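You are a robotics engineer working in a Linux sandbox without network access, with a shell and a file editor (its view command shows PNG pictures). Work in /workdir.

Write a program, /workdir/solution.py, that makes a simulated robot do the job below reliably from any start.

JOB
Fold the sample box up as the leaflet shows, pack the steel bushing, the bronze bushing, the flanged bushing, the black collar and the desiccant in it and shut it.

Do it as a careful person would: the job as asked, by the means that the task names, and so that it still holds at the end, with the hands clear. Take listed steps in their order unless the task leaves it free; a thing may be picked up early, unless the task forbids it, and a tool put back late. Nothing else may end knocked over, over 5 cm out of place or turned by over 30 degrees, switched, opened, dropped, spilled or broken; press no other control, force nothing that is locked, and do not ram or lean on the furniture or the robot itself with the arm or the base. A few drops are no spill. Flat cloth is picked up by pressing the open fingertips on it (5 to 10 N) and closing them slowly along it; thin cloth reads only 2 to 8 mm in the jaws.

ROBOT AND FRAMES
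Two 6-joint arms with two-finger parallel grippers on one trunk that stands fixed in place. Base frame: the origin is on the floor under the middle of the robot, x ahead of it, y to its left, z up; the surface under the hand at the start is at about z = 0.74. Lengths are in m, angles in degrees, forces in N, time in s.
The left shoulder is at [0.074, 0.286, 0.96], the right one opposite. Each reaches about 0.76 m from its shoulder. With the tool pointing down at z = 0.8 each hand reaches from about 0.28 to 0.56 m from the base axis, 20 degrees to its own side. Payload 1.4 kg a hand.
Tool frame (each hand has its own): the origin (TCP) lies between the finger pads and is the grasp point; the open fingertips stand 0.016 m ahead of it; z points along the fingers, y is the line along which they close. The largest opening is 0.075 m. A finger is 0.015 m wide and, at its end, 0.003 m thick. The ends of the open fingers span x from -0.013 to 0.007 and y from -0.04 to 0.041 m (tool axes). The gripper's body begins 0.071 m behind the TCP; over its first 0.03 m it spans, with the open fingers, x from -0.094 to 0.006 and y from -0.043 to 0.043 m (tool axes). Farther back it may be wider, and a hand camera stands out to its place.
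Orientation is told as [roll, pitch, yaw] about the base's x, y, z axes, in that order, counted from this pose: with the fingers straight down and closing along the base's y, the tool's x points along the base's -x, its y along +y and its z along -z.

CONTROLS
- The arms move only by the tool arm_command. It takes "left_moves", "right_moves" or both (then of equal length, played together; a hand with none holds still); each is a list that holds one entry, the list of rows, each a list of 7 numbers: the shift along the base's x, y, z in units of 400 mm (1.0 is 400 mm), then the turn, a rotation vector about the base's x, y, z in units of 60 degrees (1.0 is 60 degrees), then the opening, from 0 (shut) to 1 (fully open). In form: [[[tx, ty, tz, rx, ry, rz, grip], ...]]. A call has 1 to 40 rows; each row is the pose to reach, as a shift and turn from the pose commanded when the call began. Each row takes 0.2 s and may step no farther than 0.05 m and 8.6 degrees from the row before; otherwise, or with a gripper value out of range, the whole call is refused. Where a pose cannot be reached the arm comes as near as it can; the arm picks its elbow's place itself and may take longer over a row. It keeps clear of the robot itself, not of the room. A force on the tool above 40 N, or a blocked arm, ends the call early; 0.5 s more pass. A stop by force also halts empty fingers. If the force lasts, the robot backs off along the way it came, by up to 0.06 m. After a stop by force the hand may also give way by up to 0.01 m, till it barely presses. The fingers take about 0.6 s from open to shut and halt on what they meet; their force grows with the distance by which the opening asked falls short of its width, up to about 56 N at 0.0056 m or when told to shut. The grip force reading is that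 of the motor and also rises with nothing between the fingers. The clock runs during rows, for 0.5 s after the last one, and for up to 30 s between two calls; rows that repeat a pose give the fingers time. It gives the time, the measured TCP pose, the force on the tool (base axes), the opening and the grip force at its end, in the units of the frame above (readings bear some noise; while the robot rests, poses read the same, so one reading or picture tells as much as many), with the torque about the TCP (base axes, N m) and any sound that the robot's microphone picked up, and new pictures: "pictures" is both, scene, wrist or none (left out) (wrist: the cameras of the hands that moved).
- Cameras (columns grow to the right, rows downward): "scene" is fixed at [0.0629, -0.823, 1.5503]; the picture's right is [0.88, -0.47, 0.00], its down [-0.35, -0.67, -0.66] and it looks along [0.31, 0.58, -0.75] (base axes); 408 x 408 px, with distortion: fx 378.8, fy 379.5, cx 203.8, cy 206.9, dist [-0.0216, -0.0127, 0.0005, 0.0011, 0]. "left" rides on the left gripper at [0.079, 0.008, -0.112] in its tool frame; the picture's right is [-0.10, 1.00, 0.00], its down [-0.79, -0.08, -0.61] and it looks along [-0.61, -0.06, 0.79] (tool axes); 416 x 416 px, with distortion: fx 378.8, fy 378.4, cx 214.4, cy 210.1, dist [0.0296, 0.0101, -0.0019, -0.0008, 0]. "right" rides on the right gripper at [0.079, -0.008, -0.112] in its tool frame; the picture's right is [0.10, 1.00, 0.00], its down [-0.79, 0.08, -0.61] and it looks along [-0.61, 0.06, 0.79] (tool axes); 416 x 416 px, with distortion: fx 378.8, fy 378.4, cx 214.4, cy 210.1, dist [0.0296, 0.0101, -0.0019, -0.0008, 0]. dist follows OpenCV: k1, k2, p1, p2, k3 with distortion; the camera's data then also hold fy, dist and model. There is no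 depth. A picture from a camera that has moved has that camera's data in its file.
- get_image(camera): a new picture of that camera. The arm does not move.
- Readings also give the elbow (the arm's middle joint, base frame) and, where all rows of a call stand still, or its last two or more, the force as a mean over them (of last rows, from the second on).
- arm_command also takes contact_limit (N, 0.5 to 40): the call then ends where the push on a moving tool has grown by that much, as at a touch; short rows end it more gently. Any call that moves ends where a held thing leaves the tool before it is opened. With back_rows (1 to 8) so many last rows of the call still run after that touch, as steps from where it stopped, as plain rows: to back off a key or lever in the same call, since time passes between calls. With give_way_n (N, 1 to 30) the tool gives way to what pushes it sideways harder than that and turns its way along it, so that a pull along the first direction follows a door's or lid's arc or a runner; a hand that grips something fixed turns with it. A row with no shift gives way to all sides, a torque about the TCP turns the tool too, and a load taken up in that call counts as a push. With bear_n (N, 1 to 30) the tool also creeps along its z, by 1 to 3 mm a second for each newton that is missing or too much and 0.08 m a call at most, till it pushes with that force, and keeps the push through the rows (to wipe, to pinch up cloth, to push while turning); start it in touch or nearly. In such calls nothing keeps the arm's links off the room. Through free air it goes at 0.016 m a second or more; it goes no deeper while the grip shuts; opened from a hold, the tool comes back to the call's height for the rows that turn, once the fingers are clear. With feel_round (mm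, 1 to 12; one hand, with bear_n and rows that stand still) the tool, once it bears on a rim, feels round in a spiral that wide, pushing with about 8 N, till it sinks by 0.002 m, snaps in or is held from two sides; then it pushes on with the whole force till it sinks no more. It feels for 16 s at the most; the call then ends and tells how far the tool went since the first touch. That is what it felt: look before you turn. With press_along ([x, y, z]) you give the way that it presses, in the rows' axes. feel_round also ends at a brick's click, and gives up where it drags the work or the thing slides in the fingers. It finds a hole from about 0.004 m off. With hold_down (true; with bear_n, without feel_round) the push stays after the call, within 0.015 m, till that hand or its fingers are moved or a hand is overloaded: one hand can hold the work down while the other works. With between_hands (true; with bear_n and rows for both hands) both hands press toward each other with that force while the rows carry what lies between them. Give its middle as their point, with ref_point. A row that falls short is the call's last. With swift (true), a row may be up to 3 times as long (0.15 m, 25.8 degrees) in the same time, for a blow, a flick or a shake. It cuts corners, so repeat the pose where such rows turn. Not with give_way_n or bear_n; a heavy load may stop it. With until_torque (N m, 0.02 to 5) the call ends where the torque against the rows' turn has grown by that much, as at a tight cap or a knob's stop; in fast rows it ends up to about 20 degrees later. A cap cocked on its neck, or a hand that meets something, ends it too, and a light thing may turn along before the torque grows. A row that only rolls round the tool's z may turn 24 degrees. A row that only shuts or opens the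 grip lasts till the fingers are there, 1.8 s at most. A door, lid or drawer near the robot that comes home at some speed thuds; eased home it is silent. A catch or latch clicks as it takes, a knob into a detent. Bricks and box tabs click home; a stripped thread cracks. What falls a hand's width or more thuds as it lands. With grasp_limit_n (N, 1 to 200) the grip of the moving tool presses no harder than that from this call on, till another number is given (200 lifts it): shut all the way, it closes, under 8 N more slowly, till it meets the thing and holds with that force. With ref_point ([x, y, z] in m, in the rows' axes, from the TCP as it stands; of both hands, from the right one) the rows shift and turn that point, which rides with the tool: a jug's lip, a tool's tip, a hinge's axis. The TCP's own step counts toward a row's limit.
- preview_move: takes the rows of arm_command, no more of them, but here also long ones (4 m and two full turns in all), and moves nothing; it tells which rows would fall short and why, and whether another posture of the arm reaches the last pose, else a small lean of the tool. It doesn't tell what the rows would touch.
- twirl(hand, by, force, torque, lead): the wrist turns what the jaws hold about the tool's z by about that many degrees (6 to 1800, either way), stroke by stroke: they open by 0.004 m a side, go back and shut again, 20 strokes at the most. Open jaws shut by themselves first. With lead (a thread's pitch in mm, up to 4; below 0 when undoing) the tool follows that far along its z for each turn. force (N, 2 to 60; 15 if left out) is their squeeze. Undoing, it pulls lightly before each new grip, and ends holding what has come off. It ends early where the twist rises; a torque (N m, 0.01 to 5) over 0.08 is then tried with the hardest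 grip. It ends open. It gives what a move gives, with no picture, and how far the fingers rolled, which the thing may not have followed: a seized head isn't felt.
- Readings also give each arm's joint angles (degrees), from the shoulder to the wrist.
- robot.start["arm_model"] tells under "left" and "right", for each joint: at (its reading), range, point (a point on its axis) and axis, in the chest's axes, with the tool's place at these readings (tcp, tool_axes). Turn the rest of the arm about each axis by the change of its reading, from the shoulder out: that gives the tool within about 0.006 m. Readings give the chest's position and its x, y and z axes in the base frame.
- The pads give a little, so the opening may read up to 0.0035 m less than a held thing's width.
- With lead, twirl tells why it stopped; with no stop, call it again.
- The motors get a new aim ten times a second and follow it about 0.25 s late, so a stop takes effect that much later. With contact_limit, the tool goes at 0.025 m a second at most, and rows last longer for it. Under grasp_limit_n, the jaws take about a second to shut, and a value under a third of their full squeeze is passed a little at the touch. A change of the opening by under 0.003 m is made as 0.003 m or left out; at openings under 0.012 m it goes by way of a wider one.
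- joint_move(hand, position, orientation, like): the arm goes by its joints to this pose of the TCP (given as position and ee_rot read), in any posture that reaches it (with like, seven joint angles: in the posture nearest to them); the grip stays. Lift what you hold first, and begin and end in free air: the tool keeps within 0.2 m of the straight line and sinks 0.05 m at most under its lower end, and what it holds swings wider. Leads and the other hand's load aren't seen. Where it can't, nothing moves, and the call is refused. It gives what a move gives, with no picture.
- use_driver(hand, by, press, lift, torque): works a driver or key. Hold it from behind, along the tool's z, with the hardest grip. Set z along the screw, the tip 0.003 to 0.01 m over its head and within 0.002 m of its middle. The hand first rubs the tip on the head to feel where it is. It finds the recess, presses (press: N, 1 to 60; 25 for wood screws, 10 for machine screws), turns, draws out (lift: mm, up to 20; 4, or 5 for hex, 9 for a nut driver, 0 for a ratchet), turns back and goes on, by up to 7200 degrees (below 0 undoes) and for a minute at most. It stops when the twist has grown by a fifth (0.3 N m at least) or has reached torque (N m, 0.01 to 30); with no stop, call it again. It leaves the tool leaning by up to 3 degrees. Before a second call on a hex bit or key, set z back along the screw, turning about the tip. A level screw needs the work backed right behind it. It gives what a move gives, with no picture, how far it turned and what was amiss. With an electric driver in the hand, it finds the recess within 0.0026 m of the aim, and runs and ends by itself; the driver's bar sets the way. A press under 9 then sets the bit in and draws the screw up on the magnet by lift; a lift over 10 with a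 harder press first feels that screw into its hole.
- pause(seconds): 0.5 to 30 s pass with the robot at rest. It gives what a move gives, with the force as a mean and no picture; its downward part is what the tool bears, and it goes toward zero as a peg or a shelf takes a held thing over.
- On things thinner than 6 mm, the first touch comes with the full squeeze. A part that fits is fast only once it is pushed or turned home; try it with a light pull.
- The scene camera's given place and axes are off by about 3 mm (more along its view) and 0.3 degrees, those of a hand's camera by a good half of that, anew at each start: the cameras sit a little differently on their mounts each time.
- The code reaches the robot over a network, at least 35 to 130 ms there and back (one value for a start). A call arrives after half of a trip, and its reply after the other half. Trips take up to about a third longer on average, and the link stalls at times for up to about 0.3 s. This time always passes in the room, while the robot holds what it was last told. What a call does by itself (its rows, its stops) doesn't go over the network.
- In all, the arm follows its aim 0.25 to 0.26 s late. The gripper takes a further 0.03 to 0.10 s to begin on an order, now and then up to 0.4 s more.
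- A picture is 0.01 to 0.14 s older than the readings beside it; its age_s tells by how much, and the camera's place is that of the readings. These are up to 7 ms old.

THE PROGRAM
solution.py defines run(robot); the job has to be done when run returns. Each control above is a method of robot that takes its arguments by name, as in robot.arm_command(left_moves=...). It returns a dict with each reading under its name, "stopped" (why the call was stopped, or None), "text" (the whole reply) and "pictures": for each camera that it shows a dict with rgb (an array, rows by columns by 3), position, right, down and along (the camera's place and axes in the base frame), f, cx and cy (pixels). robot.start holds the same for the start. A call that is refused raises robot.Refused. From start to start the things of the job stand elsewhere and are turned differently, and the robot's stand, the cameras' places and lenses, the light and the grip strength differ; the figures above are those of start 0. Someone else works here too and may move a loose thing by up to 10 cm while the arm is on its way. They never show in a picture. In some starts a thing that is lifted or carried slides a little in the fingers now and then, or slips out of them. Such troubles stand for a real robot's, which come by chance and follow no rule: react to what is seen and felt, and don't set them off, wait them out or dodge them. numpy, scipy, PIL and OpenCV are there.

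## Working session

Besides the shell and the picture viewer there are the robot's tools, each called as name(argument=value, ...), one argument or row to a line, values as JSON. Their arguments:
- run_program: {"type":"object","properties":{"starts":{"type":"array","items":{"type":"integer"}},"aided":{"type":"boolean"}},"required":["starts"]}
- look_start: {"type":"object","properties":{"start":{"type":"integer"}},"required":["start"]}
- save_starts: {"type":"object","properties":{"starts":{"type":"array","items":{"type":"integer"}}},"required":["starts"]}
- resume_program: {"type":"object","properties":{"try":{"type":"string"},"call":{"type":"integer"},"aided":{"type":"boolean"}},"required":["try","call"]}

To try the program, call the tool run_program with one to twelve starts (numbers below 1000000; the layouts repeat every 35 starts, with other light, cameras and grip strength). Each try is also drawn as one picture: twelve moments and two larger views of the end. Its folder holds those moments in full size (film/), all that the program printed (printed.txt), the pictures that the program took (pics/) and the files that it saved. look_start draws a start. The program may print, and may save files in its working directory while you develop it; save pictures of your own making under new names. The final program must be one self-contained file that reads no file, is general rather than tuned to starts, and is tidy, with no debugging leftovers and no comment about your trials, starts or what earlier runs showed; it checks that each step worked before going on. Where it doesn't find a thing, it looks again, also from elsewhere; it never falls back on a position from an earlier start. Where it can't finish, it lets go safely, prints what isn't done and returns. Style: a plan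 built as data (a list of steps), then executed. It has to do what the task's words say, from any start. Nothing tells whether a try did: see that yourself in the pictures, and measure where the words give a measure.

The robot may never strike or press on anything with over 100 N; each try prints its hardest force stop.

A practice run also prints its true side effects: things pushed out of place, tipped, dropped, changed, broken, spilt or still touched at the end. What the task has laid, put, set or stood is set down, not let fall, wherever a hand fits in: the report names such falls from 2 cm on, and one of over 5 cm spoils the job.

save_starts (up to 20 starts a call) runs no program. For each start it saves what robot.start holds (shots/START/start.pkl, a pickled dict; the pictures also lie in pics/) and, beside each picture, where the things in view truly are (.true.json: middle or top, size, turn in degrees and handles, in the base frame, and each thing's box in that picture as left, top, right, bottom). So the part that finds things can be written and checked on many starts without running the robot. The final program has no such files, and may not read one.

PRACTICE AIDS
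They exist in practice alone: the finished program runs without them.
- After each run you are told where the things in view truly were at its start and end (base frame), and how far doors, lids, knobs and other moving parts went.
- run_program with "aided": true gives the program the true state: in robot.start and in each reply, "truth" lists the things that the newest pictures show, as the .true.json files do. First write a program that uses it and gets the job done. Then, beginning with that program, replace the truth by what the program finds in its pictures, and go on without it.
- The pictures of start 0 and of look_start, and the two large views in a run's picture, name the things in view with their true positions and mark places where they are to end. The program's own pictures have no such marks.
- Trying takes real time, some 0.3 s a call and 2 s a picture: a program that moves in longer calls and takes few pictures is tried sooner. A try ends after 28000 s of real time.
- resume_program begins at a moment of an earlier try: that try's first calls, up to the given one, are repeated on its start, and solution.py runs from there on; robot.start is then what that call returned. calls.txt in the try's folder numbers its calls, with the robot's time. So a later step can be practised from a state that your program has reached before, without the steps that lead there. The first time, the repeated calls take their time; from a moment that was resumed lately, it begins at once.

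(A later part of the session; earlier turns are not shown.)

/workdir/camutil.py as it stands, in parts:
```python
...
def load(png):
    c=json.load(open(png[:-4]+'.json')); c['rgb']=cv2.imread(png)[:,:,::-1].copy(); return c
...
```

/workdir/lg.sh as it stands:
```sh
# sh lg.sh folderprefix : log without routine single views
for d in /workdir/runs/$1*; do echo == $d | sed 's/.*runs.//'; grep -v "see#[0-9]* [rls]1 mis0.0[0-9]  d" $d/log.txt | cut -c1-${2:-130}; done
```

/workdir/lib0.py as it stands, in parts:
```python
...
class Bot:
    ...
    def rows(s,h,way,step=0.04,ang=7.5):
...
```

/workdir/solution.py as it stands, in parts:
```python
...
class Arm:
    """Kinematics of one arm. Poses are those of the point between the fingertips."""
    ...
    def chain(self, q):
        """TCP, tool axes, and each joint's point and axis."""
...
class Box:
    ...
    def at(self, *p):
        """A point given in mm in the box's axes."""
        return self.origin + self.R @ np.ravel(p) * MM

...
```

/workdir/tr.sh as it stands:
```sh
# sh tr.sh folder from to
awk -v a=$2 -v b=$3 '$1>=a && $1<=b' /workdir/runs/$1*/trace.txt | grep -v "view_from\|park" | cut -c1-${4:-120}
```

run_program(
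  starts=[8,18,22],
  aided=true,
)

```text
start 8: the program ran to its end; ended at 228 s after 102 calls; force stops 0; side effects: none; picture: runs/085_start8/film.png
truly, at the start (base frame, m): sample box middle [0.463, -0.286, 0.741], turned 158.0 degrees; steel bushing middle [0.562, -0.028, 0.75], turned -143.0 degrees; sample box inside top [0.463, -0.288, 0.743], turned 158.0 degrees; bronze bushing middle [0.392, 0.102, 0.75], turned -161.0 degrees; flanged bushing middle [0.7, 0.034, 0.75], turned -60.0 degrees; black collar middle [0.444, -0.042, 0.748], turned -108.0 degrees; desiccant middle [0.401, 0.033, 0.75], turned 35.0 degrees; sample box right side middle [0.352, -0.241, 0.741], turned to 0.0 degrees (shut 90.0, open 0.0); sample box right back ear middle [0.313, -0.338, 0.741], turned to 0.0 degrees (shut 90.0, open 0.0); sample box back wall middle [0.423, -0.384, 0.741], turned to -0.0 degrees (shut 90.0, open 0.0); sample box right front ear middle [0.393, -0.142, 0.741], turned to -0.0 degrees (shut 90.0, open 0.0); sample box right lid wing middle [0.282, -0.438, 0.741], turned to 0.0 degrees (shut 90.0, open 0.0); sample box front wall middle [0.503, -0.189, 0.741], turned to -0.0 degrees (shut 90.0, open 0.0); sample box wall top middle [0.513, -0.164, 0.741], turned to -0.0 degrees (shut 90.0, open 0.0); sample box lid middle [0.386, -0.476, 0.741], turned to -0.0 degrees (shut 90.0, open 0.0); sample box inner wall middle [0.523, -0.14, 0.741], turned to -0.0 degrees (shut 90.0, open 0.0)
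truly, at the end (base frame, m): sample box middle [0.389, -0.276, 0.741], turned 176.0 degrees; steel bushing middle [0.562, -0.028, 0.75], turned -143.0 degrees; sample box inside top [0.388, -0.277, 0.743], turned 176.0 degrees; bronze bushing middle [0.392, 0.102, 0.75], turned -161.0 degrees; flanged bushing middle [0.7, 0.034, 0.75], turned -60.0 degrees; black collar middle [0.444, -0.042, 0.748], turned -108.0 degrees; desiccant middle [0.401, 0.033, 0.75], turned 35.0 degrees; sample box right back ear middle [0.261, -0.371, 0.742], turned to 0.4 degrees (shut 90.0, open 0.0); sample box right lid wing middle [0.263, -0.475, 0.742], turned to 0.0 degrees (shut 90.0, open 0.0); sample box back wall middle [0.381, -0.381, 0.742], turned to 0.0 degrees (shut 90.0, open 0.0); sample box lid middle [0.373, -0.48, 0.742], turned to -0.0 degrees (shut 90.0, open 0.0); sample box right side middle [0.269, -0.267, 0.742], turned to 0.4 degrees (shut 90.0, open 0.0); sample box lid flap middle [0.366, -0.576, 0.741], turned to -0.0 degrees (shut 90.0, open 0.0); sample box left lid wing middle [0.483, -0.492, 0.742], turned to 0.1 degrees (shut 90.0, open 0.0); sample box left back ear middle [0.5, -0.389, 0.742], turned to 0.3 degrees (shut 90.0, open 0.0); sample box right front ear middle [0.277, -0.16, 0.742], turned to -0.0 degrees (shut 90.0, open 0.0)
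truly, parts that move: sample box right side turns from 90 (shut) to 0 (open) degrees: 0 at the start, 0 to 0.4 on the way, 0.4 at the end; sample box right back ear turns from 90 (shut) to 0 (open) degrees: 0 at the start, 0 to 0.4 on the way, 0.4 at the end; sample box back wall turns from 90 (shut) to 0 (open) degrees: -0 at the start, -0 to -0 on the way, 0 at the end; sample box right front ear turns from 90 (shut) to 0 (open) degrees: -0 at the start, -0 to -0 on the way, -0 at the end; sample box right lid wing turns from 90 (shut) to 0 (open) degrees: 0 at the start, 0 to 0 on the way, 0 at the end; sample box front wall turns from 90 (shut) to 0 (open) degrees: -0 at the start, -0 to 0.1 on the way, 0.1 at the end; sample box wall top turns from 90 (shut) to 0 (open) degrees: -0 at the start, -0 to -0 on the way, 0 at the end; sample box lid turns from 90 (shut) to 0 (open) degrees: -0 at the start, -0 to -0 on the way, -0 at the end
5: the left arm does not reach [ 0.5 -0.1  0.8]
5: the left arm does not reach [ 0.5 -0.1  0.8]
FAILED 5 find the parts
t227 cpu11 |389 -276 -4.3 0|

start 18: the program ran to its end; ended at 1366 s after 562 calls; force stops 0; side effects: none; picture: runs/085_start18/film.png
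truly, at the start (base frame, m): sample box middle [0.44, -0.05, 0.741], turned 172.0 degrees; steel bushing middle [0.452, 0.182, 0.75], turned -140.0 degrees; sample box inside top [0.439, -0.052, 0.743], turned 172.0 degrees; bronze bushing middle [0.378, 0.263, 0.75], turned -98.0 degrees; flanged bushing middle [0.555, 0.176, 0.75], turned 108.0 degrees; black collar middle [0.534, 0.37, 0.748], turned 83.0 degrees; desiccant middle [0.618, 0.286, 0.75], turned -32.0 degrees; sample box right side middle [0.321, -0.034, 0.741], turned to 0.0 degrees (shut 90.0, open 0.0); sample box right front ear middle [0.336, 0.073, 0.741], turned to -0.0 degrees (shut 90.0, open 0.0); sample box right back ear middle [0.306, -0.137, 0.741], turned to 0.0 degrees (shut 90.0, open 0.0); sample box inner wall middle [0.461, 0.107, 0.741], turned to 0.0 degrees (shut 90.0, open 0.0); sample box front wall middle [0.454, 0.054, 0.741], turned to -0.0 degrees (shut 90.0, open 0.0); sample box wall top middle [0.458, 0.081, 0.741], turned to -0.0 degrees (shut 90.0, open 0.0); sample box back wall middle [0.425, -0.154, 0.741], turned to -0.0 degrees (shut 90.0, open 0.0); sample box right lid wing middle [0.302, -0.241, 0.741], turned to 0.0 degrees (shut 90.0, open 0.0); sample box lid middle [0.411, -0.253, 0.741], turned to 0.0 degrees (shut 90.0, open 0.0)
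truly, at the end (base frame, m): sample box middle [0.381, -0.248, 0.741], turned 178.0 degrees; sample box inside top [0.381, -0.25, 0.743], turned 178.0 degrees; bronze bushing middle [0.378, 0.263, 0.75], turned -98.0 degrees; flanged bushing middle [0.555, 0.176, 0.75], turned 108.0 degrees; black collar middle [0.534, 0.37, 0.748], turned 83.0 degrees; desiccant middle [0.618, 0.286, 0.75], turned -32.0 degrees; sample box right back ear middle [0.305, -0.329, 0.768], turned to 79.3 degrees (shut 90.0, open 0.0); sample box right lid wing middle [0.264, -0.453, 0.742], turned to 0.7 degrees (shut 90.0, open 0.0); sample box lid middle [0.374, -0.454, 0.742], turned to -0.0 degrees (shut 90.0, open 0.0); sample box back wall middle [0.378, -0.354, 0.742], turned to 0.0 degrees (shut 90.0, open 0.0); sample box left back ear middle [0.452, -0.333, 0.768], turned to 81.1 degrees (shut 90.0, open 0.0); sample box right side middle [0.282, -0.245, 0.765], turned to 83.2 degrees (shut 90.0, open 0.0); sample box lid flap middle [0.37, -0.549, 0.742], turned to 0.1 degrees (shut 90.0, open 0.0); sample box left lid wing middle [0.484, -0.461, 0.742], turned to 0.5 degrees (shut 90.0, open 0.0); sample box left side middle [0.481, -0.252, 0.765], turned to 83.2 degrees (shut 90.0, open 0.0); sample box right front ear middle [0.314, -0.164, 0.768], turned to 82.6 degrees (shut 90.0, open 0.0)
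truly, parts that move: sample box right side turns from 90 (shut) to 0 (open) degrees: 0 at the start, 0 to 137.5 on the way, 83.2 at the end; sample box right front ear turns from 90 (shut) to 0 (open) degrees: -0 at the start, -4.3 to 139.6 on the way, 82.6 at the end; sample box right back ear turns from 90 (shut) to 0 (open) degrees: 0 at the start, -4.4 to 135.8 on the way, 79.3 at the end; sample box inner wall turns from 90 (shut) to 0 (open) degrees: 0 at the start, -0.1 to 136.6 on the way, 80.7 at the end; sample box front wall turns from 90 (shut) to 0 (open) degrees: -0 at the start, -1 to 93.8 on the way, 53.1 at the end; sample box wall top turns from 90 (shut) to 0 (open) degrees: -0 at the start, -0.1 to 57.7 on the way, 31.9 at the end; sample box back wall turns from 90 (shut) to 0 (open) degrees: -0 at the start, -2 to 2.1 on the way, 0 at the end; sample box right lid wing turns from 90 (shut) to 0 (open) degrees: 0 at the start, 0 to 0.7 on the way, 0.7 at the end
14: the inner wall does not fold down
14: the inner wall does not lock
FAILED 14 roll in and lock the inner wall
t1366 cpu33 |381 -248 -2.1 0| fr=53 top=32 in=81 ns=83 nfe=83 nbe=79 fs=83 ffe=82 fbe=81

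start 22: the program ran to its end; ended at 1740 s after 669 calls; force stops 0; side effects: none; picture: runs/085_start22/film.png
truly, at the start (base frame, m): sample box middle [0.459, -0.203, 0.741], turned 166.0 degrees; steel bushing middle [0.482, 0.165, 0.75], turned 91.0 degrees; sample box inside top [0.459, -0.205, 0.743], turned 166.0 degrees; bronze bushing middle [0.364, 0.097, 0.75], turned 167.0 degrees; flanged bushing middle [0.574, 0.156, 0.75], turned -53.0 degrees; black collar middle [0.452, 0.012, 0.748], turned -61.0 degrees; desiccant middle [0.584, 0.071, 0.75], turned 62.0 degrees; sample box right side middle [0.342, -0.175, 0.741], turned to 0.0 degrees (shut 90.0, open 0.0); sample box right front ear middle [0.368, -0.07, 0.741], turned to -0.0 degrees (shut 90.0, open 0.0); sample box right back ear middle [0.318, -0.276, 0.741], turned to 0.0 degrees (shut 90.0, open 0.0); sample box front wall middle [0.484, -0.101, 0.741], turned to -0.0 degrees (shut 90.0, open 0.0); sample box back wall middle [0.434, -0.305, 0.741], turned to -0.0 degrees (shut 90.0, open 0.0); sample box wall top middle [0.49, -0.075, 0.741], turned to -0.0 degrees (shut 90.0, open 0.0); sample box inner wall middle [0.497, -0.049, 0.741], turned to 0.0 degrees (shut 90.0, open 0.0); sample box right lid wing middle [0.303, -0.379, 0.741], turned to 0.0 degrees (shut 90.0, open 0.0); sample box left side middle [0.576, -0.232, 0.741], turned to 0.0 degrees (shut 90.0, open 0.0)
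truly, at the end (base frame, m): sample box middle [0.432, -0.231, 0.742], turned -178.0 degrees; steel bushing middle [0.482, 0.165, 0.75], turned 91.0 degrees; sample box inside top [0.432, -0.233, 0.743], turned -178.0 degrees; bronze bushing middle [0.364, 0.097, 0.75], turned 167.0 degrees; flanged bushing middle [0.574, 0.156, 0.75], turned -53.0 degrees; black collar middle [0.452, 0.012, 0.748], turned -61.0 degrees; desiccant middle [0.584, 0.071, 0.75], turned 62.0 degrees; sample box left back ear middle [0.505, -0.311, 0.765], turned to 81.1 degrees (shut 90.0, open 0.0); sample box back wall middle [0.435, -0.336, 0.742], turned to -0.0 degrees (shut 90.0, open 0.0); sample box left side middle [0.529, -0.228, 0.765], turned to 89.2 degrees (shut 90.0, open 0.0); sample box right back ear middle [0.364, -0.315, 0.765], turned to 81.6 degrees (shut 90.0, open 0.0); sample box wall top middle [0.43, -0.152, 0.789], turned to 88.0 degrees (shut 90.0, open 0.0); sample box right side middle [0.335, -0.234, 0.765], turned to 89.1 degrees (shut 90.0, open 0.0); sample box inner wall middle [0.43, -0.156, 0.766], turned to 91.1 degrees (shut 90.0, open 0.0); sample box front wall middle [0.43, -0.149, 0.765], turned to 89.4 degrees (shut 90.0, open 0.0); sample box left front ear middle [0.497, -0.151, 0.765], turned to 89.6 degrees (shut 90.0, open 0.0)
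truly, parts that move: sample box right side turns from 90 (shut) to 0 (open) degrees: 0 at the start, 0 to 135.3 on the way, 89.1 at the end; sample box right front ear turns from 90 (shut) to 0 (open) degrees: -0 at the start, -1.3 to 138.8 on the way, 89.6 at the end; sample box right back ear turns from 90 (shut) to 0 (open) degrees: 0 at the start, -1.3 to 139.4 on the way, 81.6 at the end; sample box front wall turns from 90 (shut) to 0 (open) degrees: -0 at the start, -2.7 to 90.7 on the way, 89.4 at the end; sample box back wall turns from 90 (shut) to 0 (open) degrees: -0 at the start, -1.1 to 0.6 on the way, -0 at the end; sample box wall top turns from 90 (shut) to 0 (open) degrees: -0 at the start, -0.1 to 89.7 on the way, 88 at the end; sample box inner wall turns from 90 (shut) to 0 (open) degrees: 0 at the start, -1.4 to 126 on the way, 91.1 at the end; sample box right lid wing turns from 90 (shut) to 0 (open) degrees: 0 at the start, 0 to 139.1 on the way, 82.9 at the end
14: the inner wall does not lock
t1739 cpu36 |432 -231 1.8 0| fr=89 top=88 in=91 ns=89 nfe=90 nbe=82 nw=83 fs=89 ffe=90 fbe=81
```

```bash
cd /workdir && sh lg.sh 085_start8 | tail -12; sh lg.sh 085_start18; sh lg.sh 085_start22
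```

```text
 147   parts#6 l2 steel:- bronz:10,-6 flang:- black:7,-2 desic:10,-6
 151   parts#7 l3 steel:8,-10 bronz:10,-6 flang:6,-12 black:7,-2 desic:10,-6
 155   parts#8 l4 steel:8,-10 bronz:10,-6 flang:6,-12 black:7,-2 desic:10,-6
 163   parts#9 l1 black:13,-15
 163   TROUBLE the left arm does not reach [ 0.5 -0.1  0.8]
 194   see#10 r3 mis0.01  d6,-11,-0.6
 201   parts#11 l1 steel:- bronz:- flang:- black:- desic:11,-4
 204   parts#12 l2 steel:0,-5 bronz:10,-8 flang:- black:5,-4 desic:8,-6
 208   parts#13 l3 steel:8,-11 bronz:10,-8 flang:6,-13 black:5,-4 desic:8,-6
 212   parts#14 l4 steel:8,-11 bronz:10,-8 flang:6,-13 black:5,-4 desic:8,-6
 220   parts#15 l1 black:12,-15
 220   TROUBLE the left arm does not reach [ 0.5 -0.1  0.8]
085_start18
   1 0 find the blank call 1 
  18 1 calibrate the right hand call 11 
  66   see#0 r8 mis0.02  d-4,7,0.4
  68 2 find the table's edge call 29 
  80 3 square the blank call 37 edge 0.258
 107   see#3 r2 mis0.01  d-2,4,0.2
 142   see#6 r2 mis0.01  d-3,4,0.2
 144 4 calibrate the left hand call 66 
 180   see#7 l8 mis0.03  d-1,-6,-1.1
 181 5 find the parts call 84 
 185   parts#8 l1 steel:- bronz:4,-3 flang:0,-8 black:-87,-187 desic:-
 189   parts#9 l2 steel:- bronz:4,-3 flang:0,-8 black:-87,-187 desic:-
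 192   parts#10 l3 steel:- bronz:4,-3 flang:0,-8 black:-87,-187 desic:-
 196   parts#11 l4 steel:0,-5 bronz:4,-3 flang:0,-8 black:- desic:-13,-5
 201   parts#12 l5 steel:0,-5 bronz:4,-3 flang:0,-8 black:1,-6 desic:-13,-5
 203 6 fold up the far side call 95 
 244   see#14 r2 mis0.01  d-5,-6,-0.5 at 388,-295,0 fs=6~1/6
 305   see#16 r2 mis0.01  d-4,-5,-0.4 at 373,-297,0 fs=21~2/23
 342   see#19 r2 mis0.01  d-2,-5,-1.1
 386   see#21 r2 mis0.00  d-1,-3,-1.4 at 403,-287,0 fs=86~1/83
 388 7 fold up the near side call 163 
 420   cut ['fold_up', 'prise', 'persist'] stopped in row 5 (right hand): the held thing left the tool; the commanded pose is now 
 436   see#23 r2 mis0.00  d-1,-2,-1.1 at 404,-287,0 ns=18~2/18
 462   see#25 r2 mis0.03  d-3,-3,-1.3 at 401,-289,1 fs=83~1/83
 547   see#27 r2 mis0.01  d-2,-4,-1.2 at 400,-291,1 ns=81~1/82
 549 8 fold in the near back ear call 221 
 594   see#29 r2 mis0.01  d-3,-7,-1.3 at 401,-285,5 ns=83~1/82 nbe=86~6/81
 595 9 fold in the near front ear call 237 
 643   see#31 r2 mis0.01  d-5,-3,-1.0 at 401,-286,4 ns=83~1/82 nfe=85~4/83
 645 10 fold in the far back ear call 254 
 688   see#33 r2 mis0.03  d-1,-3,-1.4 at 406,-284,2 fs=85~1/84 fbe=81~2/82
 689 11 fold in the far front ear call 270 
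 717   see#35 r2 mis0.01  d-4,-2,-1.0 at 396,-287,0 fs=85~1/84
 762   see#37 r2 mis0.30 REJECT d-95,35,-49.4 at 490,-324,49 nfe=86~4/83 fs=84~3/84 ffe=82~22/42
 777   see#38 r3 mis0.02  d-4,-7,-1.2 at 490,-324,49 fs=85~1/84 ffe=39~1/42
 805   see#40 r2 mis0.01  d-2,-4,-1.3 at 396,-282,0 fs=84~1/84
 847   see#42 r2 mis0.17  d-45,24,-28.6 at 443,-312,26 fs=77~2/84 ffe=79~5/63
 848 12 crease the inner wall call 337 
 853   see#43 r1 mis0.43 REJECT d-45,24,-28.6
 861   see#44 r2 mis0.03  d-2,-4,-1.1 at 443,-312,26 fs=81~1/84 ffe=74~3/63
 909   see#46 r2 mis0.02  d-2,-3,-1.0 at 443,-311,26 top=-1~4/3 in=14~4/11 ffe=73~3/63
 942   see#48 r2 mis0.01  d-2,-2,-0.8 at 394,-286,0 top=-1~4/3 in=15~4/11 fs=82~1/84 ffe=71~2/63
 954   cut ['fold_up', 'bend', 'persist'] stopped in row 8 (right hand): the held thing left the tool; the commanded pose is now t
 996   see#50 r2 mis0.03  d-1,0,-1.1 at 393,-288,0 top=5~5/2 in=80~4/81 ffe=71~2/65
 997 13 raise the front wall call 400 
1043   see#52 r2 mis0.03  d-1,-1,-1.0 at 394,-289,0 fr=9~1/9 in=83~4/81 ffe=70~2/65
1096   see#54 r2 mis0.04  d-2,-1,-1.2 at 392,-297,0 fr=37~1/37 in=83~3/82 fs=82~1/72 ffe=70~2/65
1097 14 roll in and lock the inner wall call 434 
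1123   see#56 r2 mis0.03  d-1,-1,-0.5 at 391,-228,0 fr=37~1/25 fs=82~1/83
1166   TROUBLE the inner wall does not fold down
1188   see#58 r3 mis0.03  d0,17,-1.1 at 390,-230,1 fr=72~2/53 top=95~16/5 in=91~11/82 ffe=70~2/80
1213   see#60 r2 mis0.03  d0,33,-1.0 at 395,-246,0 fr=74~2/52 top=36~12/5 in=91~10/82 fs=82~2/83 ffe=71~2/82
1239   see#62 r2 mis0.04  d-1,21,-0.7 at 394,-264,0 fr=75~2/42 top=40~8/5 in=89~10/82 fs=81~2/82 ffe=71~2/78
1361   see#64 r3 mis0.02  d4,11,-0.8 at 381,-248,-2 fr=67~3/53 top=102~15/32 in=90~14/81 ffe=72~1/82
1361   TROUBLE the inner wall does not lock
085_start22
   1 0 find the blank call 1 
   9 1 calibrate the right hand call 7 
  61   see#0 r8 mis0.02  d-8,1,0.2
  62 2 find the table's edge call 25 
  74 3 square the blank call 33 edge 0.300
 104   see#3 r2 mis0.01  d-8,0,0.2
 143   see#6 r2 mis0.01  d-8,0,0.2
 144 4 calibrate the left hand call 63 
 182   see#7 l8 mis0.03  d-6,-5,-0.6
 184 5 find the parts call 81 
 188   parts#8 l1 steel:-4,-1 bronz:-3,1 flang:-5,-3 black:- desic:-7,-2
 191   parts#9 l2 steel:-4,-1 bronz:-3,1 flang:-5,-3 black:-1,-3 desic:-7,-2
 195   parts#10 l3 steel:-4,-1 bronz:-3,1 flang:-5,-3 black:-1,-3 desic:-9,-3
 199   parts#11 l4 steel:-4,-1 bronz:-3,1 flang:-5,-3 black:-1,-3 desic:-9,-3
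 201 6 fold up the far side call 90 
 255   see#13 r2 mis0.01  d-7,-2,-0.2 at 400,-289,1 fs=4~1/4
 291   see#15 r2 mis0.01  d-6,-2,0.0 at 395,-289,1 fs=4~1/5
 331   see#17 r2 mis0.00  d-9,-2,-0.0 at 393,-289,2 fs=8~1/8
 393   see#19 r2 mis0.00  d-7,0,-0.2 at 380,-292,3 fs=31~2/32
 431   see#22 r2 mis0.01  d-7,-4,-0.5
 472   see#24 r2 mis0.01  d-6,-2,-0.6 at 411,-292,0 fs=86~1/86 ffe=0~0/-7 fbe=0~0/-8
 473 7 fold up the near side call 190 
 501   see#26 r2 mis0.01  d-7,-2,-0.3 at 433,-287,0 fs=87~1/86 ffe=0~0/-7 fbe=0~0/-8
 551   see#28 r2 mis0.01  d-5,-3,-0.6 at 436,-288,0 ns=14~1/14 ffe=0~0/-7 fbe=0~0/-8
 619   see#30 r2 mis0.00  d-6,-2,-0.5 at 446,-287,0 ns=47~2/47 fbe=0~0/-8
 647   see#32 r2 mis0.01  d-6,-2,-0.5 at 433,-286,0 fs=87~1/86 ffe=0~0/-7 fbe=0~0/-8
 647   reach (0, 1) 17 18
 695   see#34 r2 mis0.00  d-6,-4,-0.6 at 430,-285,1 ns=80~1/80 ffe=0~0/-7 fbe=0~0/-8
 697 8 fold in the near back ear call 274 
 744   see#36 r2 mis0.01  d-8,-6,-0.2 at 426,-285,2 ns=82~2/80 nbe=85~6/83 ffe=0~0/-7 fbe=0~0/-8
 745 9 fold in the near front ear call 290 
 794   see#38 r2 mis0.01  d-9,-1,-0.6 at 426,-287,1 ns=82~1/81 nfe=83~3/82 fbe=0~0/-8
 796 10 fold in the far back ear call 307 
 814   see#40 r2 mis0.01  d-6,-2,-0.9 at 399,-282,0 fs=87~1/86 fbe=0~0/-8
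 856   see#42 r2 mis0.01  d-7,-3,-0.3 at 395,-278,-2 fs=85~1/86 ffe=0~0/-7 fbe=82~3/82
 857 11 fold in the far front ear call 337 
 899   see#44 r2 mis0.01  d-8,0,-1.2 at 397,-290,4 nfe=85~2/82 fs=85~1/86 ffe=84~3/78
 901 12 crease the inner wall call 353 
 954   see#46 r2 mis0.02  d-7,-1,-0.5 at 397,-288,4 top=0~4/11 in=12~5/-1
1019   see#48 r2 mis0.02  d-7,0,-0.2 at 400,-307,5 top=5~5/14 in=34~6/22 ffe=81~2/78
1044   see#50 r2 mis0.01  d-6,-2,-0.5 at 395,-286,0 top=4~5/14 in=34~5/22 fs=87~1/86 ffe=81~2/78
1095   see#52 r2 mis0.03  d-6,0,-0.2 at 393,-287,0 top=7~5/11 in=76~5/75 ffe=81~2/78
1097 13 raise the front wall call 421 
1144   see#54 r2 mis0.02  d-7,-1,-0.2 at 393,-287,0 fr=10~1/9 top=9~5/14 in=80~4/75 ffe=81~1/77
1200   see#56 r2 mis0.04  d-7,1,-0.0 at 394,-293,0 fr=39~1/38 top=8~4/14 in=80~4/75 fs=86~1/80
1201 14 roll in and lock the inner wall call 455 
1227   see#58 r2 mis0.01  d-6,0,-0.7 at 394,-227,0 fr=39~1/33 top=8~4/14 fs=87~1/86
1354   see#60 r3 mis0.01  d-1,6,-0.4 at 373,-223,1 fr=56~3/52 top=69~4/39 in=56~7/74 fs=90~1/86 ffe=81~1/84
1354   TROUBLE the inner wall does not lock
1385   see#61 r3 mis0.01  d-3,1,-0.5 at 373,-223,1 fr=56~1/52 top=69~2/39 in=54~5/74 ns=80~1/84 fs=89~1/86 ffe=81~1/84
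1423   see#63 r2 mis0.01  d-4,1,-0.2 at 394,-232,0 fr=56~1/52 top=68~2/39 in=54~4/74 fs=89~1/86 ffe=81~2/84
1488   heard click, click
1542   see#65 r3 mis0.01  d-4,-2,-0.3 at 389,-223,-1 fr=88~1/89 top=73~16/88 in=91~11/91 ns=89~2/89 nfe=89~3/90 fs=90~1/89 ffe=89~
1544 15 fold up the near wing call 601 
1570   see#67 r2 mis0.01  d-7,-1,-0.5 at 434,-227,0 top=66~3/88 in=97~10/91 fs=90~1/89
1624   see#69 r2 mis0.01  d-6,-6,-0.5 at 435,-227,0 top=68~3/88 in=100~10/91 nw=13~3/15?
1687   see#71 r2 mis0.01  d-7,-6,-0.3 at 439,-228,1 top=68~2/88 in=103~9/91 nw=46~2/48?
1700   cut ['fold_up', 'bend', 'persist'] stopped in row 9 (right hand): the held thing left the tool; the commanded pose is now t
1738   see#73 r2 mis0.01  d-7,-3,-0.4 at 432,-231,1 top=68~2/88 in=105~9/91 nw=85~1/83?
1739 16 end call 669
```

```bash
cd /workdir && sh tr.sh 085_start18 284 297 150; echo; sh tr.sh 085_start18 322 336 150; echo; sh tr.sh 085_start18 255 266 150;echo;  sh tr.sh 085_start22 338 350 150; cat t20.py
```

```text
286 724 r arrive:902/travel:277 [ 97 128  73] w39.4 g0 [-6 -1 -1] |396 -288 1.0 0| ns=82 nfe=83 nbe=80 fs=84 fbe=82
287 725 r arrive:902/travel:277 [ 96 130  72] w39.4 g0 [4 0 0] |396 -288 1.0 0| ns=82 nfe=83 nbe=80 fs=84 fbe=82
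289 726 r fold_ear:1218/arrive:908 [ 96 129  73] w39.4 g0 [-6 -2  0] |396 -288 1.0 0| ns=82 nfe=83 nbe=80 fs=84 fbe=82
290 727 r fold_ear:1219 [ 99 131  36] w39.4 g0 [2 0 1] |396 -288 1.0 0| ns=82 nfe=83 nbe=80 fs=84 fbe=82
291 728 r fold_ear:1219 [ 90 127  26] w39.4 g0 [ 5  2 -1] |396 -288 1.0 0| ns=82 nfe=83 nbe=80 fs=84 fbe=82
292 729 r pinch:301/jaws:296 [ 91 127  26] w2.0 g56 [2 1 0] |393 -289 1.6 0| ns=82 nfe=83 nbe=80 fs=88 fbe=82
293 737 r fold_ear:1224 [74 58 27] w2.0 g56 [3 1 1] |489 -331 50.2 0| ns=82 nfe=83 nbe=80 fs=88 ffe=89 fbe=82
295 750 r fold_ear:1226 [61 90 32] w2.0 g56 [-4 -1  2] |491 -323 49.1 2| bk=2 ns=82 nfe=83 nbe=80 fs=89 ffe=43 fbe=82
296 753 r fold_ear:1227 [66 87 96] w24.2 g0 [ 0  0 -1] |490 -324 49.4 0| ns=82 nfe=83 nbe=80 fs=84 ffe=42 fbe=82

322 814 r arrive:902/travel:277 [ 73 114  75] w40.2 g0 [-6 -2  0] |397 -283 0.6 0| ns=82 nfe=82 nbe=80 fs=84 ffe=42 fbe=82
323 815 r arrive:902/travel:277 [ 71 114  73] w40.2 g0 [4 1 0] |397 -283 0.6 0| ns=82 nfe=82 nbe=80 fs=84 ffe=42 fbe=82
325 816 r fold_ear:1218/arrive:908 [ 71 114  72] w40.2 g0 [-3 -1  1] |397 -283 0.6 0| ns=82 nfe=82 nbe=80 fs=84 ffe=42 fbe=82
326 818 r fold_ear:1219 [ 76 115  37] w40.2 g0 [ 0 -1  2] |397 -283 0.6 0| ns=82 nfe=82 nbe=80 fs=84 ffe=42 fbe=82
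327 819 r fold_ear:1219 [ 69 114  33] w40.2 g0 [4 1 1] |397 -283 0.6 0| ns=82 nfe=82 nbe=80 fs=84 ffe=42 fbe=82
328 820 r pinch:301/jaws:296 [ 69 114  32] w2.0 g56 [5 1 0] |394 -286 0.6 0| ns=82 nfe=82 nbe=80 fs=86 ffe=39 fbe=82
329 826 r fold_ear:1224 [70 60 32] w2.0 g56 [4 0 5] |438 -318 27.9 0| ns=82 nfe=82 nbe=80 fs=86 ffe=109 fbe=82
331 839 r fold_ear:1226 [61 89 37] w2.0 g56 [-4 -1  3] |443 -311 26.9 2| bk=2 ns=82 nfe=82 nbe=80 fs=87 ffe=64 fbe=82
332 842 r fold_ear:1227 [67 87 95] w24.2 g0 [ 0  2 -1] |443 -312 26.5 0| ns=82 nfe=82 nbe=80 fs=84 ffe=63 fbe=82

255 649 r arrive:902/travel:277 [ 109 -113   75] w40.2 g0 [-6  1  1] |402 -286 3.9 0| ns=82 nfe=83 nbe=80 fs=83
256 650 r arrive:902/travel:277 [ 108 -111   78] w40.2 g0 [ 0  0 -2] |402 -286 3.9 0| ns=82 nfe=83 nbe=80 fs=83
258 651 r fold_ear:1218/arrive:908 [ 108 -111   78] w40.2 g0 [-6  0  0] |402 -286 3.9 0| ns=82 nfe=83 nbe=80 fs=83
259 652 r fold_ear:1219 [ 113 -112   40] w40.2 g0 [0 0 2] |402 -286 3.9 0| ns=82 nfe=83 nbe=80 fs=83
260 653 r fold_ear:1219 [ 113 -112   43] w40.2 g0 [-1 -1 -2] |402 -286 3.9 0| ns=82 nfe=83 nbe=80 fs=83
261 654 r pinch:301/jaws:296 [ 113 -112   43] w2.0 g57 [1 0 0] |409 -285 3.8 0| ns=82 nfe=83 nbe=80 fs=91
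262 662 r fold_ear:1224 [ 75 -47  38] w2.3 g56 [-1  0  4] |407 -284 2.7 0| ns=82 nfe=83 nbe=80 fs=91 fbe=137
264 675 r fold_ear:1226 [ 65 -76  40] w2.3 g56 [ 2 -2  5] |407 -284 2.4 0| ns=82 nfe=83 nbe=80 fs=89 fbe=89
265 678 r fold_ear:1227 [ 71 -75  98] w24.2 g0 [ 0  0 -1] |407 -284 2.4 0| ns=82 nfe=83 nbe=80 fs=84 fbe=82

338 861 r arrive:902/travel:277 [105 129  81] w40.0 g0 [0 0 2] |396 -279 -2.3 0| ns=80 nfe=82 nbe=83 fs=86 ffe=-7 fbe=82
339 862 r arrive:902/travel:277 [102 124  80] w40.0 g0 [4 1 0] |396 -279 -2.3 0| ns=80 nfe=82 nbe=83 fs=86 ffe=-7 fbe=82
341 863 r fold_ear:1218/arrive:908 [101 121  80] w40.0 g0 [-6 -1 -1] |396 -279 -2.3 0| ns=80 nfe=82 nbe=83 fs=86 ffe=-7 fbe=82
342 864 r fold_ear:1219 [107 121  47] w40.0 g0 [0 1 1] |396 -279 -2.3 0| ns=80 nfe=82 nbe=83 fs=86 ffe=-7 fbe=82
343 865 r fold_ear:1219 [105 122  44] w40.0 g0 [ 5  0 -1] |396 -279 -2.3 0| ns=80 nfe=82 nbe=83 fs=86 ffe=-7 fbe=82
344 866 r pinch:301/jaws:296 [105 122  44] w2.2 g51 [4 1 0] |398 -279 -2.4 0| ns=80 nfe=82 nbe=83 fs=90 fbe=82
345 874 r fold_ear:1224 [71 61 39] w2.2 g50 [3 2 6] |396 -289 4.0 0| ns=80 nfe=82 nbe=83 fs=89 ffe=131 fbe=82
347 887 r fold_ear:1226 [59 84 41] w2.2 g50 [-5 -1  4] |397 -291 5.0 0| ns=80 nfe=82 nbe=83 fs=88 ffe=84 fbe=82
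348 890 r fold_ear:1227 [ 68  85 102] w24.1 g0 [-1  1 -2] |397 -291 5.0 0| ns=80 nfe=82 nbe=83 fs=86 ffe=78 fbe=82
import pickle,sys,glob,numpy as np
np.set_printoptions(precision=2,suppress=True,linewidth=200)
J=pickle.load(open(glob.glob(f'runs/{sys.argv[1]}*/joint.pkl')[0],'rb')); h=sys.argv[4] if len(sys.argv)>4 else 'right'
D=np.degrees; last=None
for n,st,d in J:
    a=d[h]
    if int(sys.argv[2])<=n<=int(sys.argv[3]) and last is not None and (a['aim']!=last['aim']).any():
        print(n,'dq',D(a['q']-last['q']).round(1),'lead',D(a['aim']-a['q']),'err',D(a['q']-a['wanted']),'tip',(a['tip']-a['goal']).round() if a['goal'] is not None else '')
    last=a
```

```bash
cd /workdir && python3 t20.py 085_start18 286 296; python3 - <<'E'
import pickle,numpy as np
np.set_printoptions(precision=1,suppress=True,linewidth=200)
for f,ns in(('085_start18',(260,262,290,291,293,327,329)),('085_start22',(343,345))):
  J=pickle.load(open(f'/workdir/runs/{f}/joint.pkl','rb'))
  for n,st,d in J:
    a=d['right']
    if n in ns: print(n,'q',np.degrees(a['q']),'aim',np.degrees(a['aim']),'want',np.degrees(a['wanted']),'off',np.degrees(a['offset']))
E
sed -n '291,294p' runs/085_start18/calls.txt | cut -c1-200
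```

```text
286 dq [  9.5  30.3 -36.5  30.4  -1.4 100.6] lead [ 0.55 -0.57  1.39 -0.83 -0.64  0.74] err [ 0.02  1.88 -2.09  1.93 -0.21  0.26] tip [ 0. -2. -5.]
287 dq [ 0.2 -0.1  0.3 -0.3  0.   0.1] lead [ 0.58 -2.31  3.2  -2.27 -0.33  0.26] err [ 0.23  1.79 -1.81  1.64 -0.2   0.36] tip [-1. -0. -6.]
289 dq [-0.1  0.2 -0.6  0.2 -0.1 -0.1] lead [ 0.41 -0.19  0.93 -0.41 -0.54  0.35] err [ 0.16  1.5  -1.63  1.51 -0.27  0.35] tip [-0. -0. -4.]
290 dq [ 0.   3.9  1.9 -6.2 -0.2  0. ] lead [ 0.28 -0.79  3.03 -2.38 -0.42  0.45] err [ 0.19  2.1  -2.33  1.28 -0.43  0.36] tip [ 1.  1. -6.]
291 dq [-0.1 -0.1  2.7 -1.7  0.4 -0.1] lead [ 0.23 -2.73  2.62 -2.19  0.61  0.3 ] err [ 0.1   2.    0.4  -0.39 -0.06  0.29] tip [ -8.  -2. -16.]
293 dq [   0.8    0.2   -0.5   -1.1   -1.  -138.3] lead [ 0.53 -0.89  0.27  0.28 -3.16 -2.14] err [ 0.04  1.67  1.11 -2.44 -1.06  1.14] tip [ -4.   1. -16.]
295 dq [-0.5  0.3 -1.7  1.2 -1.  48.6] lead [-0.56  0.52  0.64  1.3  -3.17  2.02] err [-0.01  1.92 -0.44 -1.38 -2.14 -1.02] tip [  2.   7. -12.]
296 dq [-0.  -5.9 -5.   9.8  1.7  1.8] lead [-0.43 -2.02 -0.06  2.25 -0.45  0.27] err [-0.04  0.71 -0.64 -1.15 -0.4   0.73] tip [ 7.  5. -4.]
260 q [  -6.    48.9   81.3   47.4   91.4 -103.7] aim [  -5.4   47.4   80.4   49.2   91.7 -102.9] want [  -5.7   48.5   81.1   48.8   91.2 -103.9] off [-1.7  0.4 -0.3  1.4 -1.2  3.4]
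262 q [-6.7 50.1 79.3 49.6 92.9 34.1] aim [-7.2 49.6 81.6 47.2 96.6 36.2] want [-6.7 48.9 80.3 49.3 91.2 35.2] off [-1.7  0.4 -0.3  1.4 -1.2  3.4]
290 q [12.8 49.9 80.5 49.4 90.9 97.8] aim [13.1 49.1 83.5 47.  90.4 98.3] want [12.7 47.8 82.8 48.1 91.3 97.5] off [-1.6  0.3 -0.5  1.4 -1.3  3.5]
291 q [12.8 49.8 83.2 47.7 91.2 97.8] aim [13.  47.1 85.8 45.5 91.8 98.1] want [12.7 47.8 82.8 48.1 91.3 97.5] off [-1.6  0.3 -0.5  1.4 -1.3  3.5]
293 q [ 13.6  49.9  82.8  46.3  90.2 -40.5] aim [ 14.1  49.   83.1  46.6  87.1 -42.6] want [ 13.6  48.2  81.7  48.8  91.3 -41.6] off [-1.6  0.3 -0.5  1.4 -1.3  3.5]
327 q [13.1 50.3 80.4 49.6 92.  59.2] aim [13.3 48.  83.3 47.6 90.8 59.3] want [12.9 48.5 80.8 49.4 91.3 58.8] off [-1.6  0.4 -0.6  1.4 -1.3  3.4]
329 q [ 13.9  49.9  81.7  48.2  89.7 -38.3] aim [ 14.3  49.5  82.5  46.8  86.7 -41.5] want [ 13.8  48.6  81.1  49.1  91.3 -40.5] off [-1.6  0.4 -0.6  1.4 -1.3  3.4]
343 q [ 11.3  47.4  83.9  46.7  88.8 103.9] aim [ 11.6  45.8  85.2  45.5  89.3 104.7] want [ 11.5  46.9  83.7  47.2  88.8 104.2] off [-0.   0.7 -0.6  1.9  1.2 -0.1]
345 q [ 12.8  48.4  82.3  48.3  87.3 -32.3] aim [ 13.   48.5  83.8  45.5  84.6 -35.9] want [ 12.4  47.5  82.4  47.9  88.8 -34.9] off [-0.   0.7 -0.6  1.9  1.2 -0.1]
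291 728.4 s arm_command
292 729.4 s arm_command
293 736.7 s arm_command
294 747.2 s pause
```

```bash
cd /workdir && cat > t22.py <<'E'
import pickle,sys,glob,numpy as np
from solution import Arm,Z
np.set_printoptions(precision=2,suppress=True,linewidth=200)
D=np.degrees
for f in sys.argv[1:]:
  d0=glob.glob(f'runs/{f}*')[0]; J=pickle.load(open(d0+'/joint.pkl','rb')); st=pickle.load(open(d0+'/start.pkl','rb'))
  for h in('right','left'):
    arm=Arm(st,h); last=None; rows=[]
    for n,s,d in J:
        a=d[h]
        if last is not None and (a['aim']!=last['aim']).any() and not a['push'].any() and ('travel' in s or 'arrive' in s or 'view_from' in s):
            p,R,P,A=arm.chain(a['q'])
            rows.append((D(a['aim']-a['q']),D(a['q']-last['q']),a['side'],np.linalg.norm((P[3]-P[0])[:2])))
        last=a
    if len(rows)<8: continue
    lead,dq,side,r=map(np.array,zip(*rows)); print(f,h,len(rows))
    for j in range(6):
        o=''
        for s in(1,-1):
            m=(side[:,j]*s>0.99)&(np.abs(dq[:,j])>0.5)
            if m.sum()>3:
                c=np.polyfit(r[m]-0.4,lead[m,j],1); o+='  %+d: n%3d med %.2f sd %.2f | at.4 %.2f slope/.1m %.2f sd %.2f'%(s,m.sum(),np.median(lead[m,j]),lead[m,j].std(),c[1],c[0]/10,(lead[m,j]-np.polyval(c,r[m]-.4)).std())
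        print('  j%d'%(j+1),o)
E
python3 t22.py 085_start18 085_start22 085_start8 082_start3
```

```text
085_start18 right 166
  j1   +1: n 52 med 0.37 sd 0.18 | at.4 0.36 slope/.1m -0.04 sd 0.18  -1: n 52 med -0.37 sd 0.27 | at.4 -0.34 slope/.1m 0.18 sd 0.23
  j2   +1: n 56 med 1.00 sd 0.64 | at.4 0.77 slope/.1m 0.04 sd 0.64  -1: n 57 med -1.31 sd 0.89 | at.4 -1.58 slope/.1m -0.06 sd 0.89
  j3   +1: n 57 med 0.60 sd 0.80 | at.4 1.10 slope/.1m 0.41 sd 0.74  -1: n 67 med -0.94 sd 1.10 | at.4 -0.49 slope/.1m 0.51 sd 1.05
  j4   +1: n 71 med 0.75 sd 0.90 | at.4 0.68 slope/.1m -0.42 sd 0.86  -1: n 52 med -0.53 sd 0.94 | at.4 -0.34 slope/.1m -0.12 sd 0.94
  j5   +1: n 46 med 0.56 sd 0.56 | at.4 0.41 slope/.1m 0.11 sd 0.55  -1: n 44 med -0.75 sd 0.40 | at.4 -0.73 slope/.1m 0.14 sd 0.38
  j6   +1: n 62 med 0.50 sd 0.27 | at.4 0.57 slope/.1m 0.05 sd 0.27  -1: n 57 med -0.53 sd 0.43 | at.4 -0.59 slope/.1m 0.09 sd 0.43
085_start18 left 21
  j1   +1: n  9 med 0.20 sd 0.18 | at.4 0.14 slope/.1m -0.03 sd 0.18  -1: n  9 med -0.29 sd 0.15 | at.4 -0.24 slope/.1m 0.00 sd 0.15
  j2   +1: n  9 med 1.32 sd 0.28 | at.4 1.27 slope/.1m 0.11 sd 0.27  -1: n 10 med -1.29 sd 0.34 | at.4 -1.48 slope/.1m -0.37 sd 0.14
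  j3   +1: n 12 med 0.61 sd 0.14 | at.4 0.62 slope/.1m -0.02 sd 0.14  -1: n  7 med -1.00 sd 0.65 | at.4 -1.90 slope/.1m 1.21 sd 0.54
  j4   +1: n  9 med 0.59 sd 0.43 | at.4 0.64 slope/.1m 0.09 sd 0.42  -1: n 11 med -0.77 sd 0.29 | at.4 -0.82 slope/.1m 0.09 sd 0.28
  j5   +1: n  6 med 0.89 sd 0.20 | at.4 0.81 slope/.1m -0.02 sd 0.20  -1: n 10 med -0.91 sd 0.21 | at.4 -0.87 slope/.1m -0.06 sd 0.20
  j6   +1: n  6 med 0.81 sd 0.17 | at.4 0.83 slope/.1m 0.10 sd 0.15  -1: n  8 med -0.90 sd 0.17 | at.4 -0.88 slope/.1m 0.03 sd 0.17
085_start22 right 193
  j1   +1: n 60 med 0.26 sd 0.22 | at.4 0.18 slope/.1m -0.14 sd 0.20  -1: n 66 med -0.34 sd 0.16 | at.4 -0.30 slope/.1m 0.05 sd 0.16
  j2   +1: n 73 med 1.02 sd 0.39 | at.4 1.09 slope/.1m 0.34 sd 0.33  -1: n 62 med -1.14 sd 0.67 | at.4 -1.20 slope/.1m -0.20 sd 0.66
  j3   +1: n 57 med 0.77 sd 0.43 | at.4 0.61 slope/.1m -0.16 sd 0.41  -1: n 76 med -0.68 sd 0.74 | at.4 -0.65 slope/.1m -0.21 sd 0.73
  j4   +1: n 90 med 0.50 sd 0.44 | at.4 0.44 slope/.1m 0.08 sd 0.44  -1: n 61 med -0.66 sd 0.37 | at.4 -0.54 slope/.1m 0.23 sd 0.33
  j5   +1: n 57 med 0.58 sd 0.18 | at.4 0.57 slope/.1m -0.02 sd 0.18  -1: n 53 med -0.62 sd 0.20 | at.4 -0.59 slope/.1m -0.01 sd 0.20
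  j6   +1: n 68 med 0.71 sd 0.36 | at.4 0.71 slope/.1m -0.10 sd 0.36  -1: n 64 med -0.70 sd 0.32 | at.4 -0.73 slope/.1m 0.04 sd 0.32
085_start22 left 20
  j1   +1: n 10 med 0.35 sd 0.12 | at.4 0.32 slope/.1m -0.06 sd 0.11  -1: n  8 med -0.16 sd 0.14 | at.4 -0.19 slope/.1m -0.00 sd 0.14
  j2   +1: n  8 med 1.36 sd 0.43 | at.4 1.28 slope/.1m 0.06 sd 0.42  -1: n 10 med -1.14 sd 0.48 | at.4 -1.61 slope/.1m -0.59 sd 0.21
  j3   +1: n 11 med 0.58 sd 0.26 | at.4 0.87 slope/.1m 0.24 sd 0.20  -1: n  7 med -1.34 sd 0.84 | at.4 -1.05 slope/.1m 0.15 sd 0.83
  j4   +1: n  8 med 0.57 sd 0.43 | at.4 0.44 slope/.1m -0.08 sd 0.42  -1: n 11 med -1.01 sd 0.49 | at.4 -0.72 slope/.1m 0.41 sd 0.36
  j5   +1: n  6 med 0.73 sd 0.12 | at.4 0.72 slope/.1m 0.06 sd 0.11  -1: n 11 med -0.67 sd 0.18 | at.4 -0.66 slope/.1m -0.06 sd 0.16
  j6   +1: n  8 med 0.89 sd 0.14 | at.4 0.87 slope/.1m 0.06 sd 0.13  -1: n  8 med -0.77 sd 0.17 | at.4 -0.73 slope/.1m -0.03 sd 0.16
085_start8 right 25
  j1   +1: n 12 med 0.38 sd 0.17 | at.4 0.22 slope/.1m -0.17 sd 0.07  -1: n 10 med -0.19 sd 0.17 | at.4 -0.15 slope/.1m 0.07 sd 0.16
  j2   +1: n 12 med 1.12 sd 0.33 | at.4 1.21 slope/.1m 0.40 sd 0.22  -1: n 10 med -1.06 sd 0.20 | at.4 -1.31 slope/.1m -0.18 sd 0.17
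  j3   +1: n 12 med 0.59 sd 0.23 | at.4 0.46 slope/.1m -0.14 sd 0.21  -1: n 10 med -0.98 sd 0.40 | at.4 -1.15 slope/.1m -0.29 sd 0.37
  j4   +1: n 11 med 0.66 sd 0.28 | at.4 0.76 slope/.1m 0.06 sd 0.27  -1: n  9 med -0.67 sd 0.26 | at.4 -0.58 slope/.1m 0.23 sd 0.20
  j5   +1: n 10 med 0.68 sd 0.37 | at.4 0.44 slope/.1m -0.17 sd 0.34  -1: n  8 med -0.65 sd 0.11 | at.4 -0.69 slope/.1m -0.08 sd 0.10
  j6   +1: n  8 med 0.87 sd 0.55 | at.4 0.72 slope/.1m -0.41 sd 0.42  -1: n 11 med -0.83 sd 0.35 | at.4 -0.88 slope/.1m 0.01 sd 0.35
085_start8 left 23
  j1   +1: n 11 med 0.33 sd 0.15 | at.4 0.32 slope/.1m -0.08 sd 0.13  -1: n  8 med -0.42 sd 0.10 | at.4 -0.39 slope/.1m 0.05 sd 0.09
  j2   +1: n 10 med 1.16 sd 0.52 | at.4 0.99 slope/.1m 0.26 sd 0.51  -1: n 13 med -1.08 sd 0.32 | at.4 -1.13 slope/.1m -0.12 sd 0.30
  j3   +1: n 13 med 0.70 sd 0.46 | at.4 0.41 slope/.1m -0.33 sd 0.31  -1: n 10 med -0.87 sd 1.31 | at.4 -1.12 slope/.1m 0.59 sd 1.27
  j4   +1: n 10 med 0.71 sd 0.69 | at.4 0.64 slope/.1m -0.04 sd 0.69  -1: n 12 med -0.96 sd 0.39 | at.4 -0.86 slope/.1m 0.12 sd 0.37
  j5   +1: n  9 med 0.39 sd 0.35 | at.4 0.35 slope/.1m 0.02 sd 0.35  -1: n  9 med -0.54 sd 0.27 | at.4 -0.50 slope/.1m 0.04 sd 0.26
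  j6   +1: n 11 med 0.67 sd 0.51 | at.4 0.46 slope/.1m 0.20 sd 0.47  -1: n  7 med -0.78 sd 0.22 | at.4 -0.78 slope/.1m 0.00 sd 0.22
082_start3 right 143
  j1   +1: n 46 med 0.45 sd 0.13 | at.4 0.43 slope/.1m -0.09 sd 0.12  -1: n 48 med -0.36 sd 0.15 | at.4 -0.32 slope/.1m 0.07 sd 0.14
  j2   +1: n 62 med 1.03 sd 0.21 | at.4 1.02 slope/.1m 0.11 sd 0.20  -1: n 38 med -1.13 sd 0.81 | at.4 -0.75 slope/.1m 0.06 sd 0.81
  j3   +1: n 37 med 0.60 sd 0.36 | at.4 0.48 slope/.1m -0.07 sd 0.35  -1: n 61 med -0.86 sd 0.67 | at.4 -0.70 slope/.1m 0.52 sd 0.61
  j4   +1: n 81 med 0.52 sd 0.37 | at.4 0.43 slope/.1m -0.19 sd 0.35  -1: n 40 med -0.55 sd 0.24 | at.4 -0.49 slope/.1m 0.04 sd 0.24
  j5   +1: n 41 med 0.62 sd 0.26 | at.4 0.53 slope/.1m -0.11 sd 0.25  -1: n 47 med -0.68 sd 0.26 | at.4 -0.64 slope/.1m 0.04 sd 0.26
  j6   +1: n 53 med 0.89 sd 0.16 | at.4 0.90 slope/.1m 0.03 sd 0.16  -1: n 49 med -0.73 sd 0.48 | at.4 -0.90 slope/.1m 0.06 sd 0.48
082_start3 left 14
  j1   +1: n  7 med 0.28 sd 0.17 | at.4 0.26 slope/.1m -0.15 sd 0.11  -1: n  6 med -0.26 sd 0.11 | at.4 -0.21 slope/.1m -0.02 sd 0.11
  j2   +1: n  6 med 1.46 sd 0.26 | at.4 1.43 slope/.1m -0.09 sd 0.26  -1: n  7 med -1.23 sd 0.26 | at.4 -1.49 slope/.1m -0.35 sd 0.10
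  j3   +1: n  6 med 0.66 sd 0.14 | at.4 0.80 slope/.1m 0.18 sd 0.07  -1: n  8 med -1.20 sd 0.49 | at.4 -1.02 slope/.1m -0.09 sd 0.49
  j4   +1: n  7 med 0.61 sd 0.39 | at.4 0.54 slope/.1m 0.12 sd 0.37  -1: n  7 med -0.73 sd 0.41 | at.4 -0.62 slope/.1m 0.10 sd 0.40
  j5   +1: n  4 med 0.59 sd 0.10 | at.4 0.61 slope/.1m 0.06 sd 0.09  -1: n  6 med -0.55 sd 0.18 | at.4 -0.53 slope/.1m -0.14 sd 0.07
  j6   +1: n  6 med 0.84 sd 0.21 | at.4 0.75 slope/.1m 0.00 sd 0.21  -1: n  6 med -0.74 sd 0.12 | at.4 -0.72 slope/.1m -0.08 sd 0.10
```

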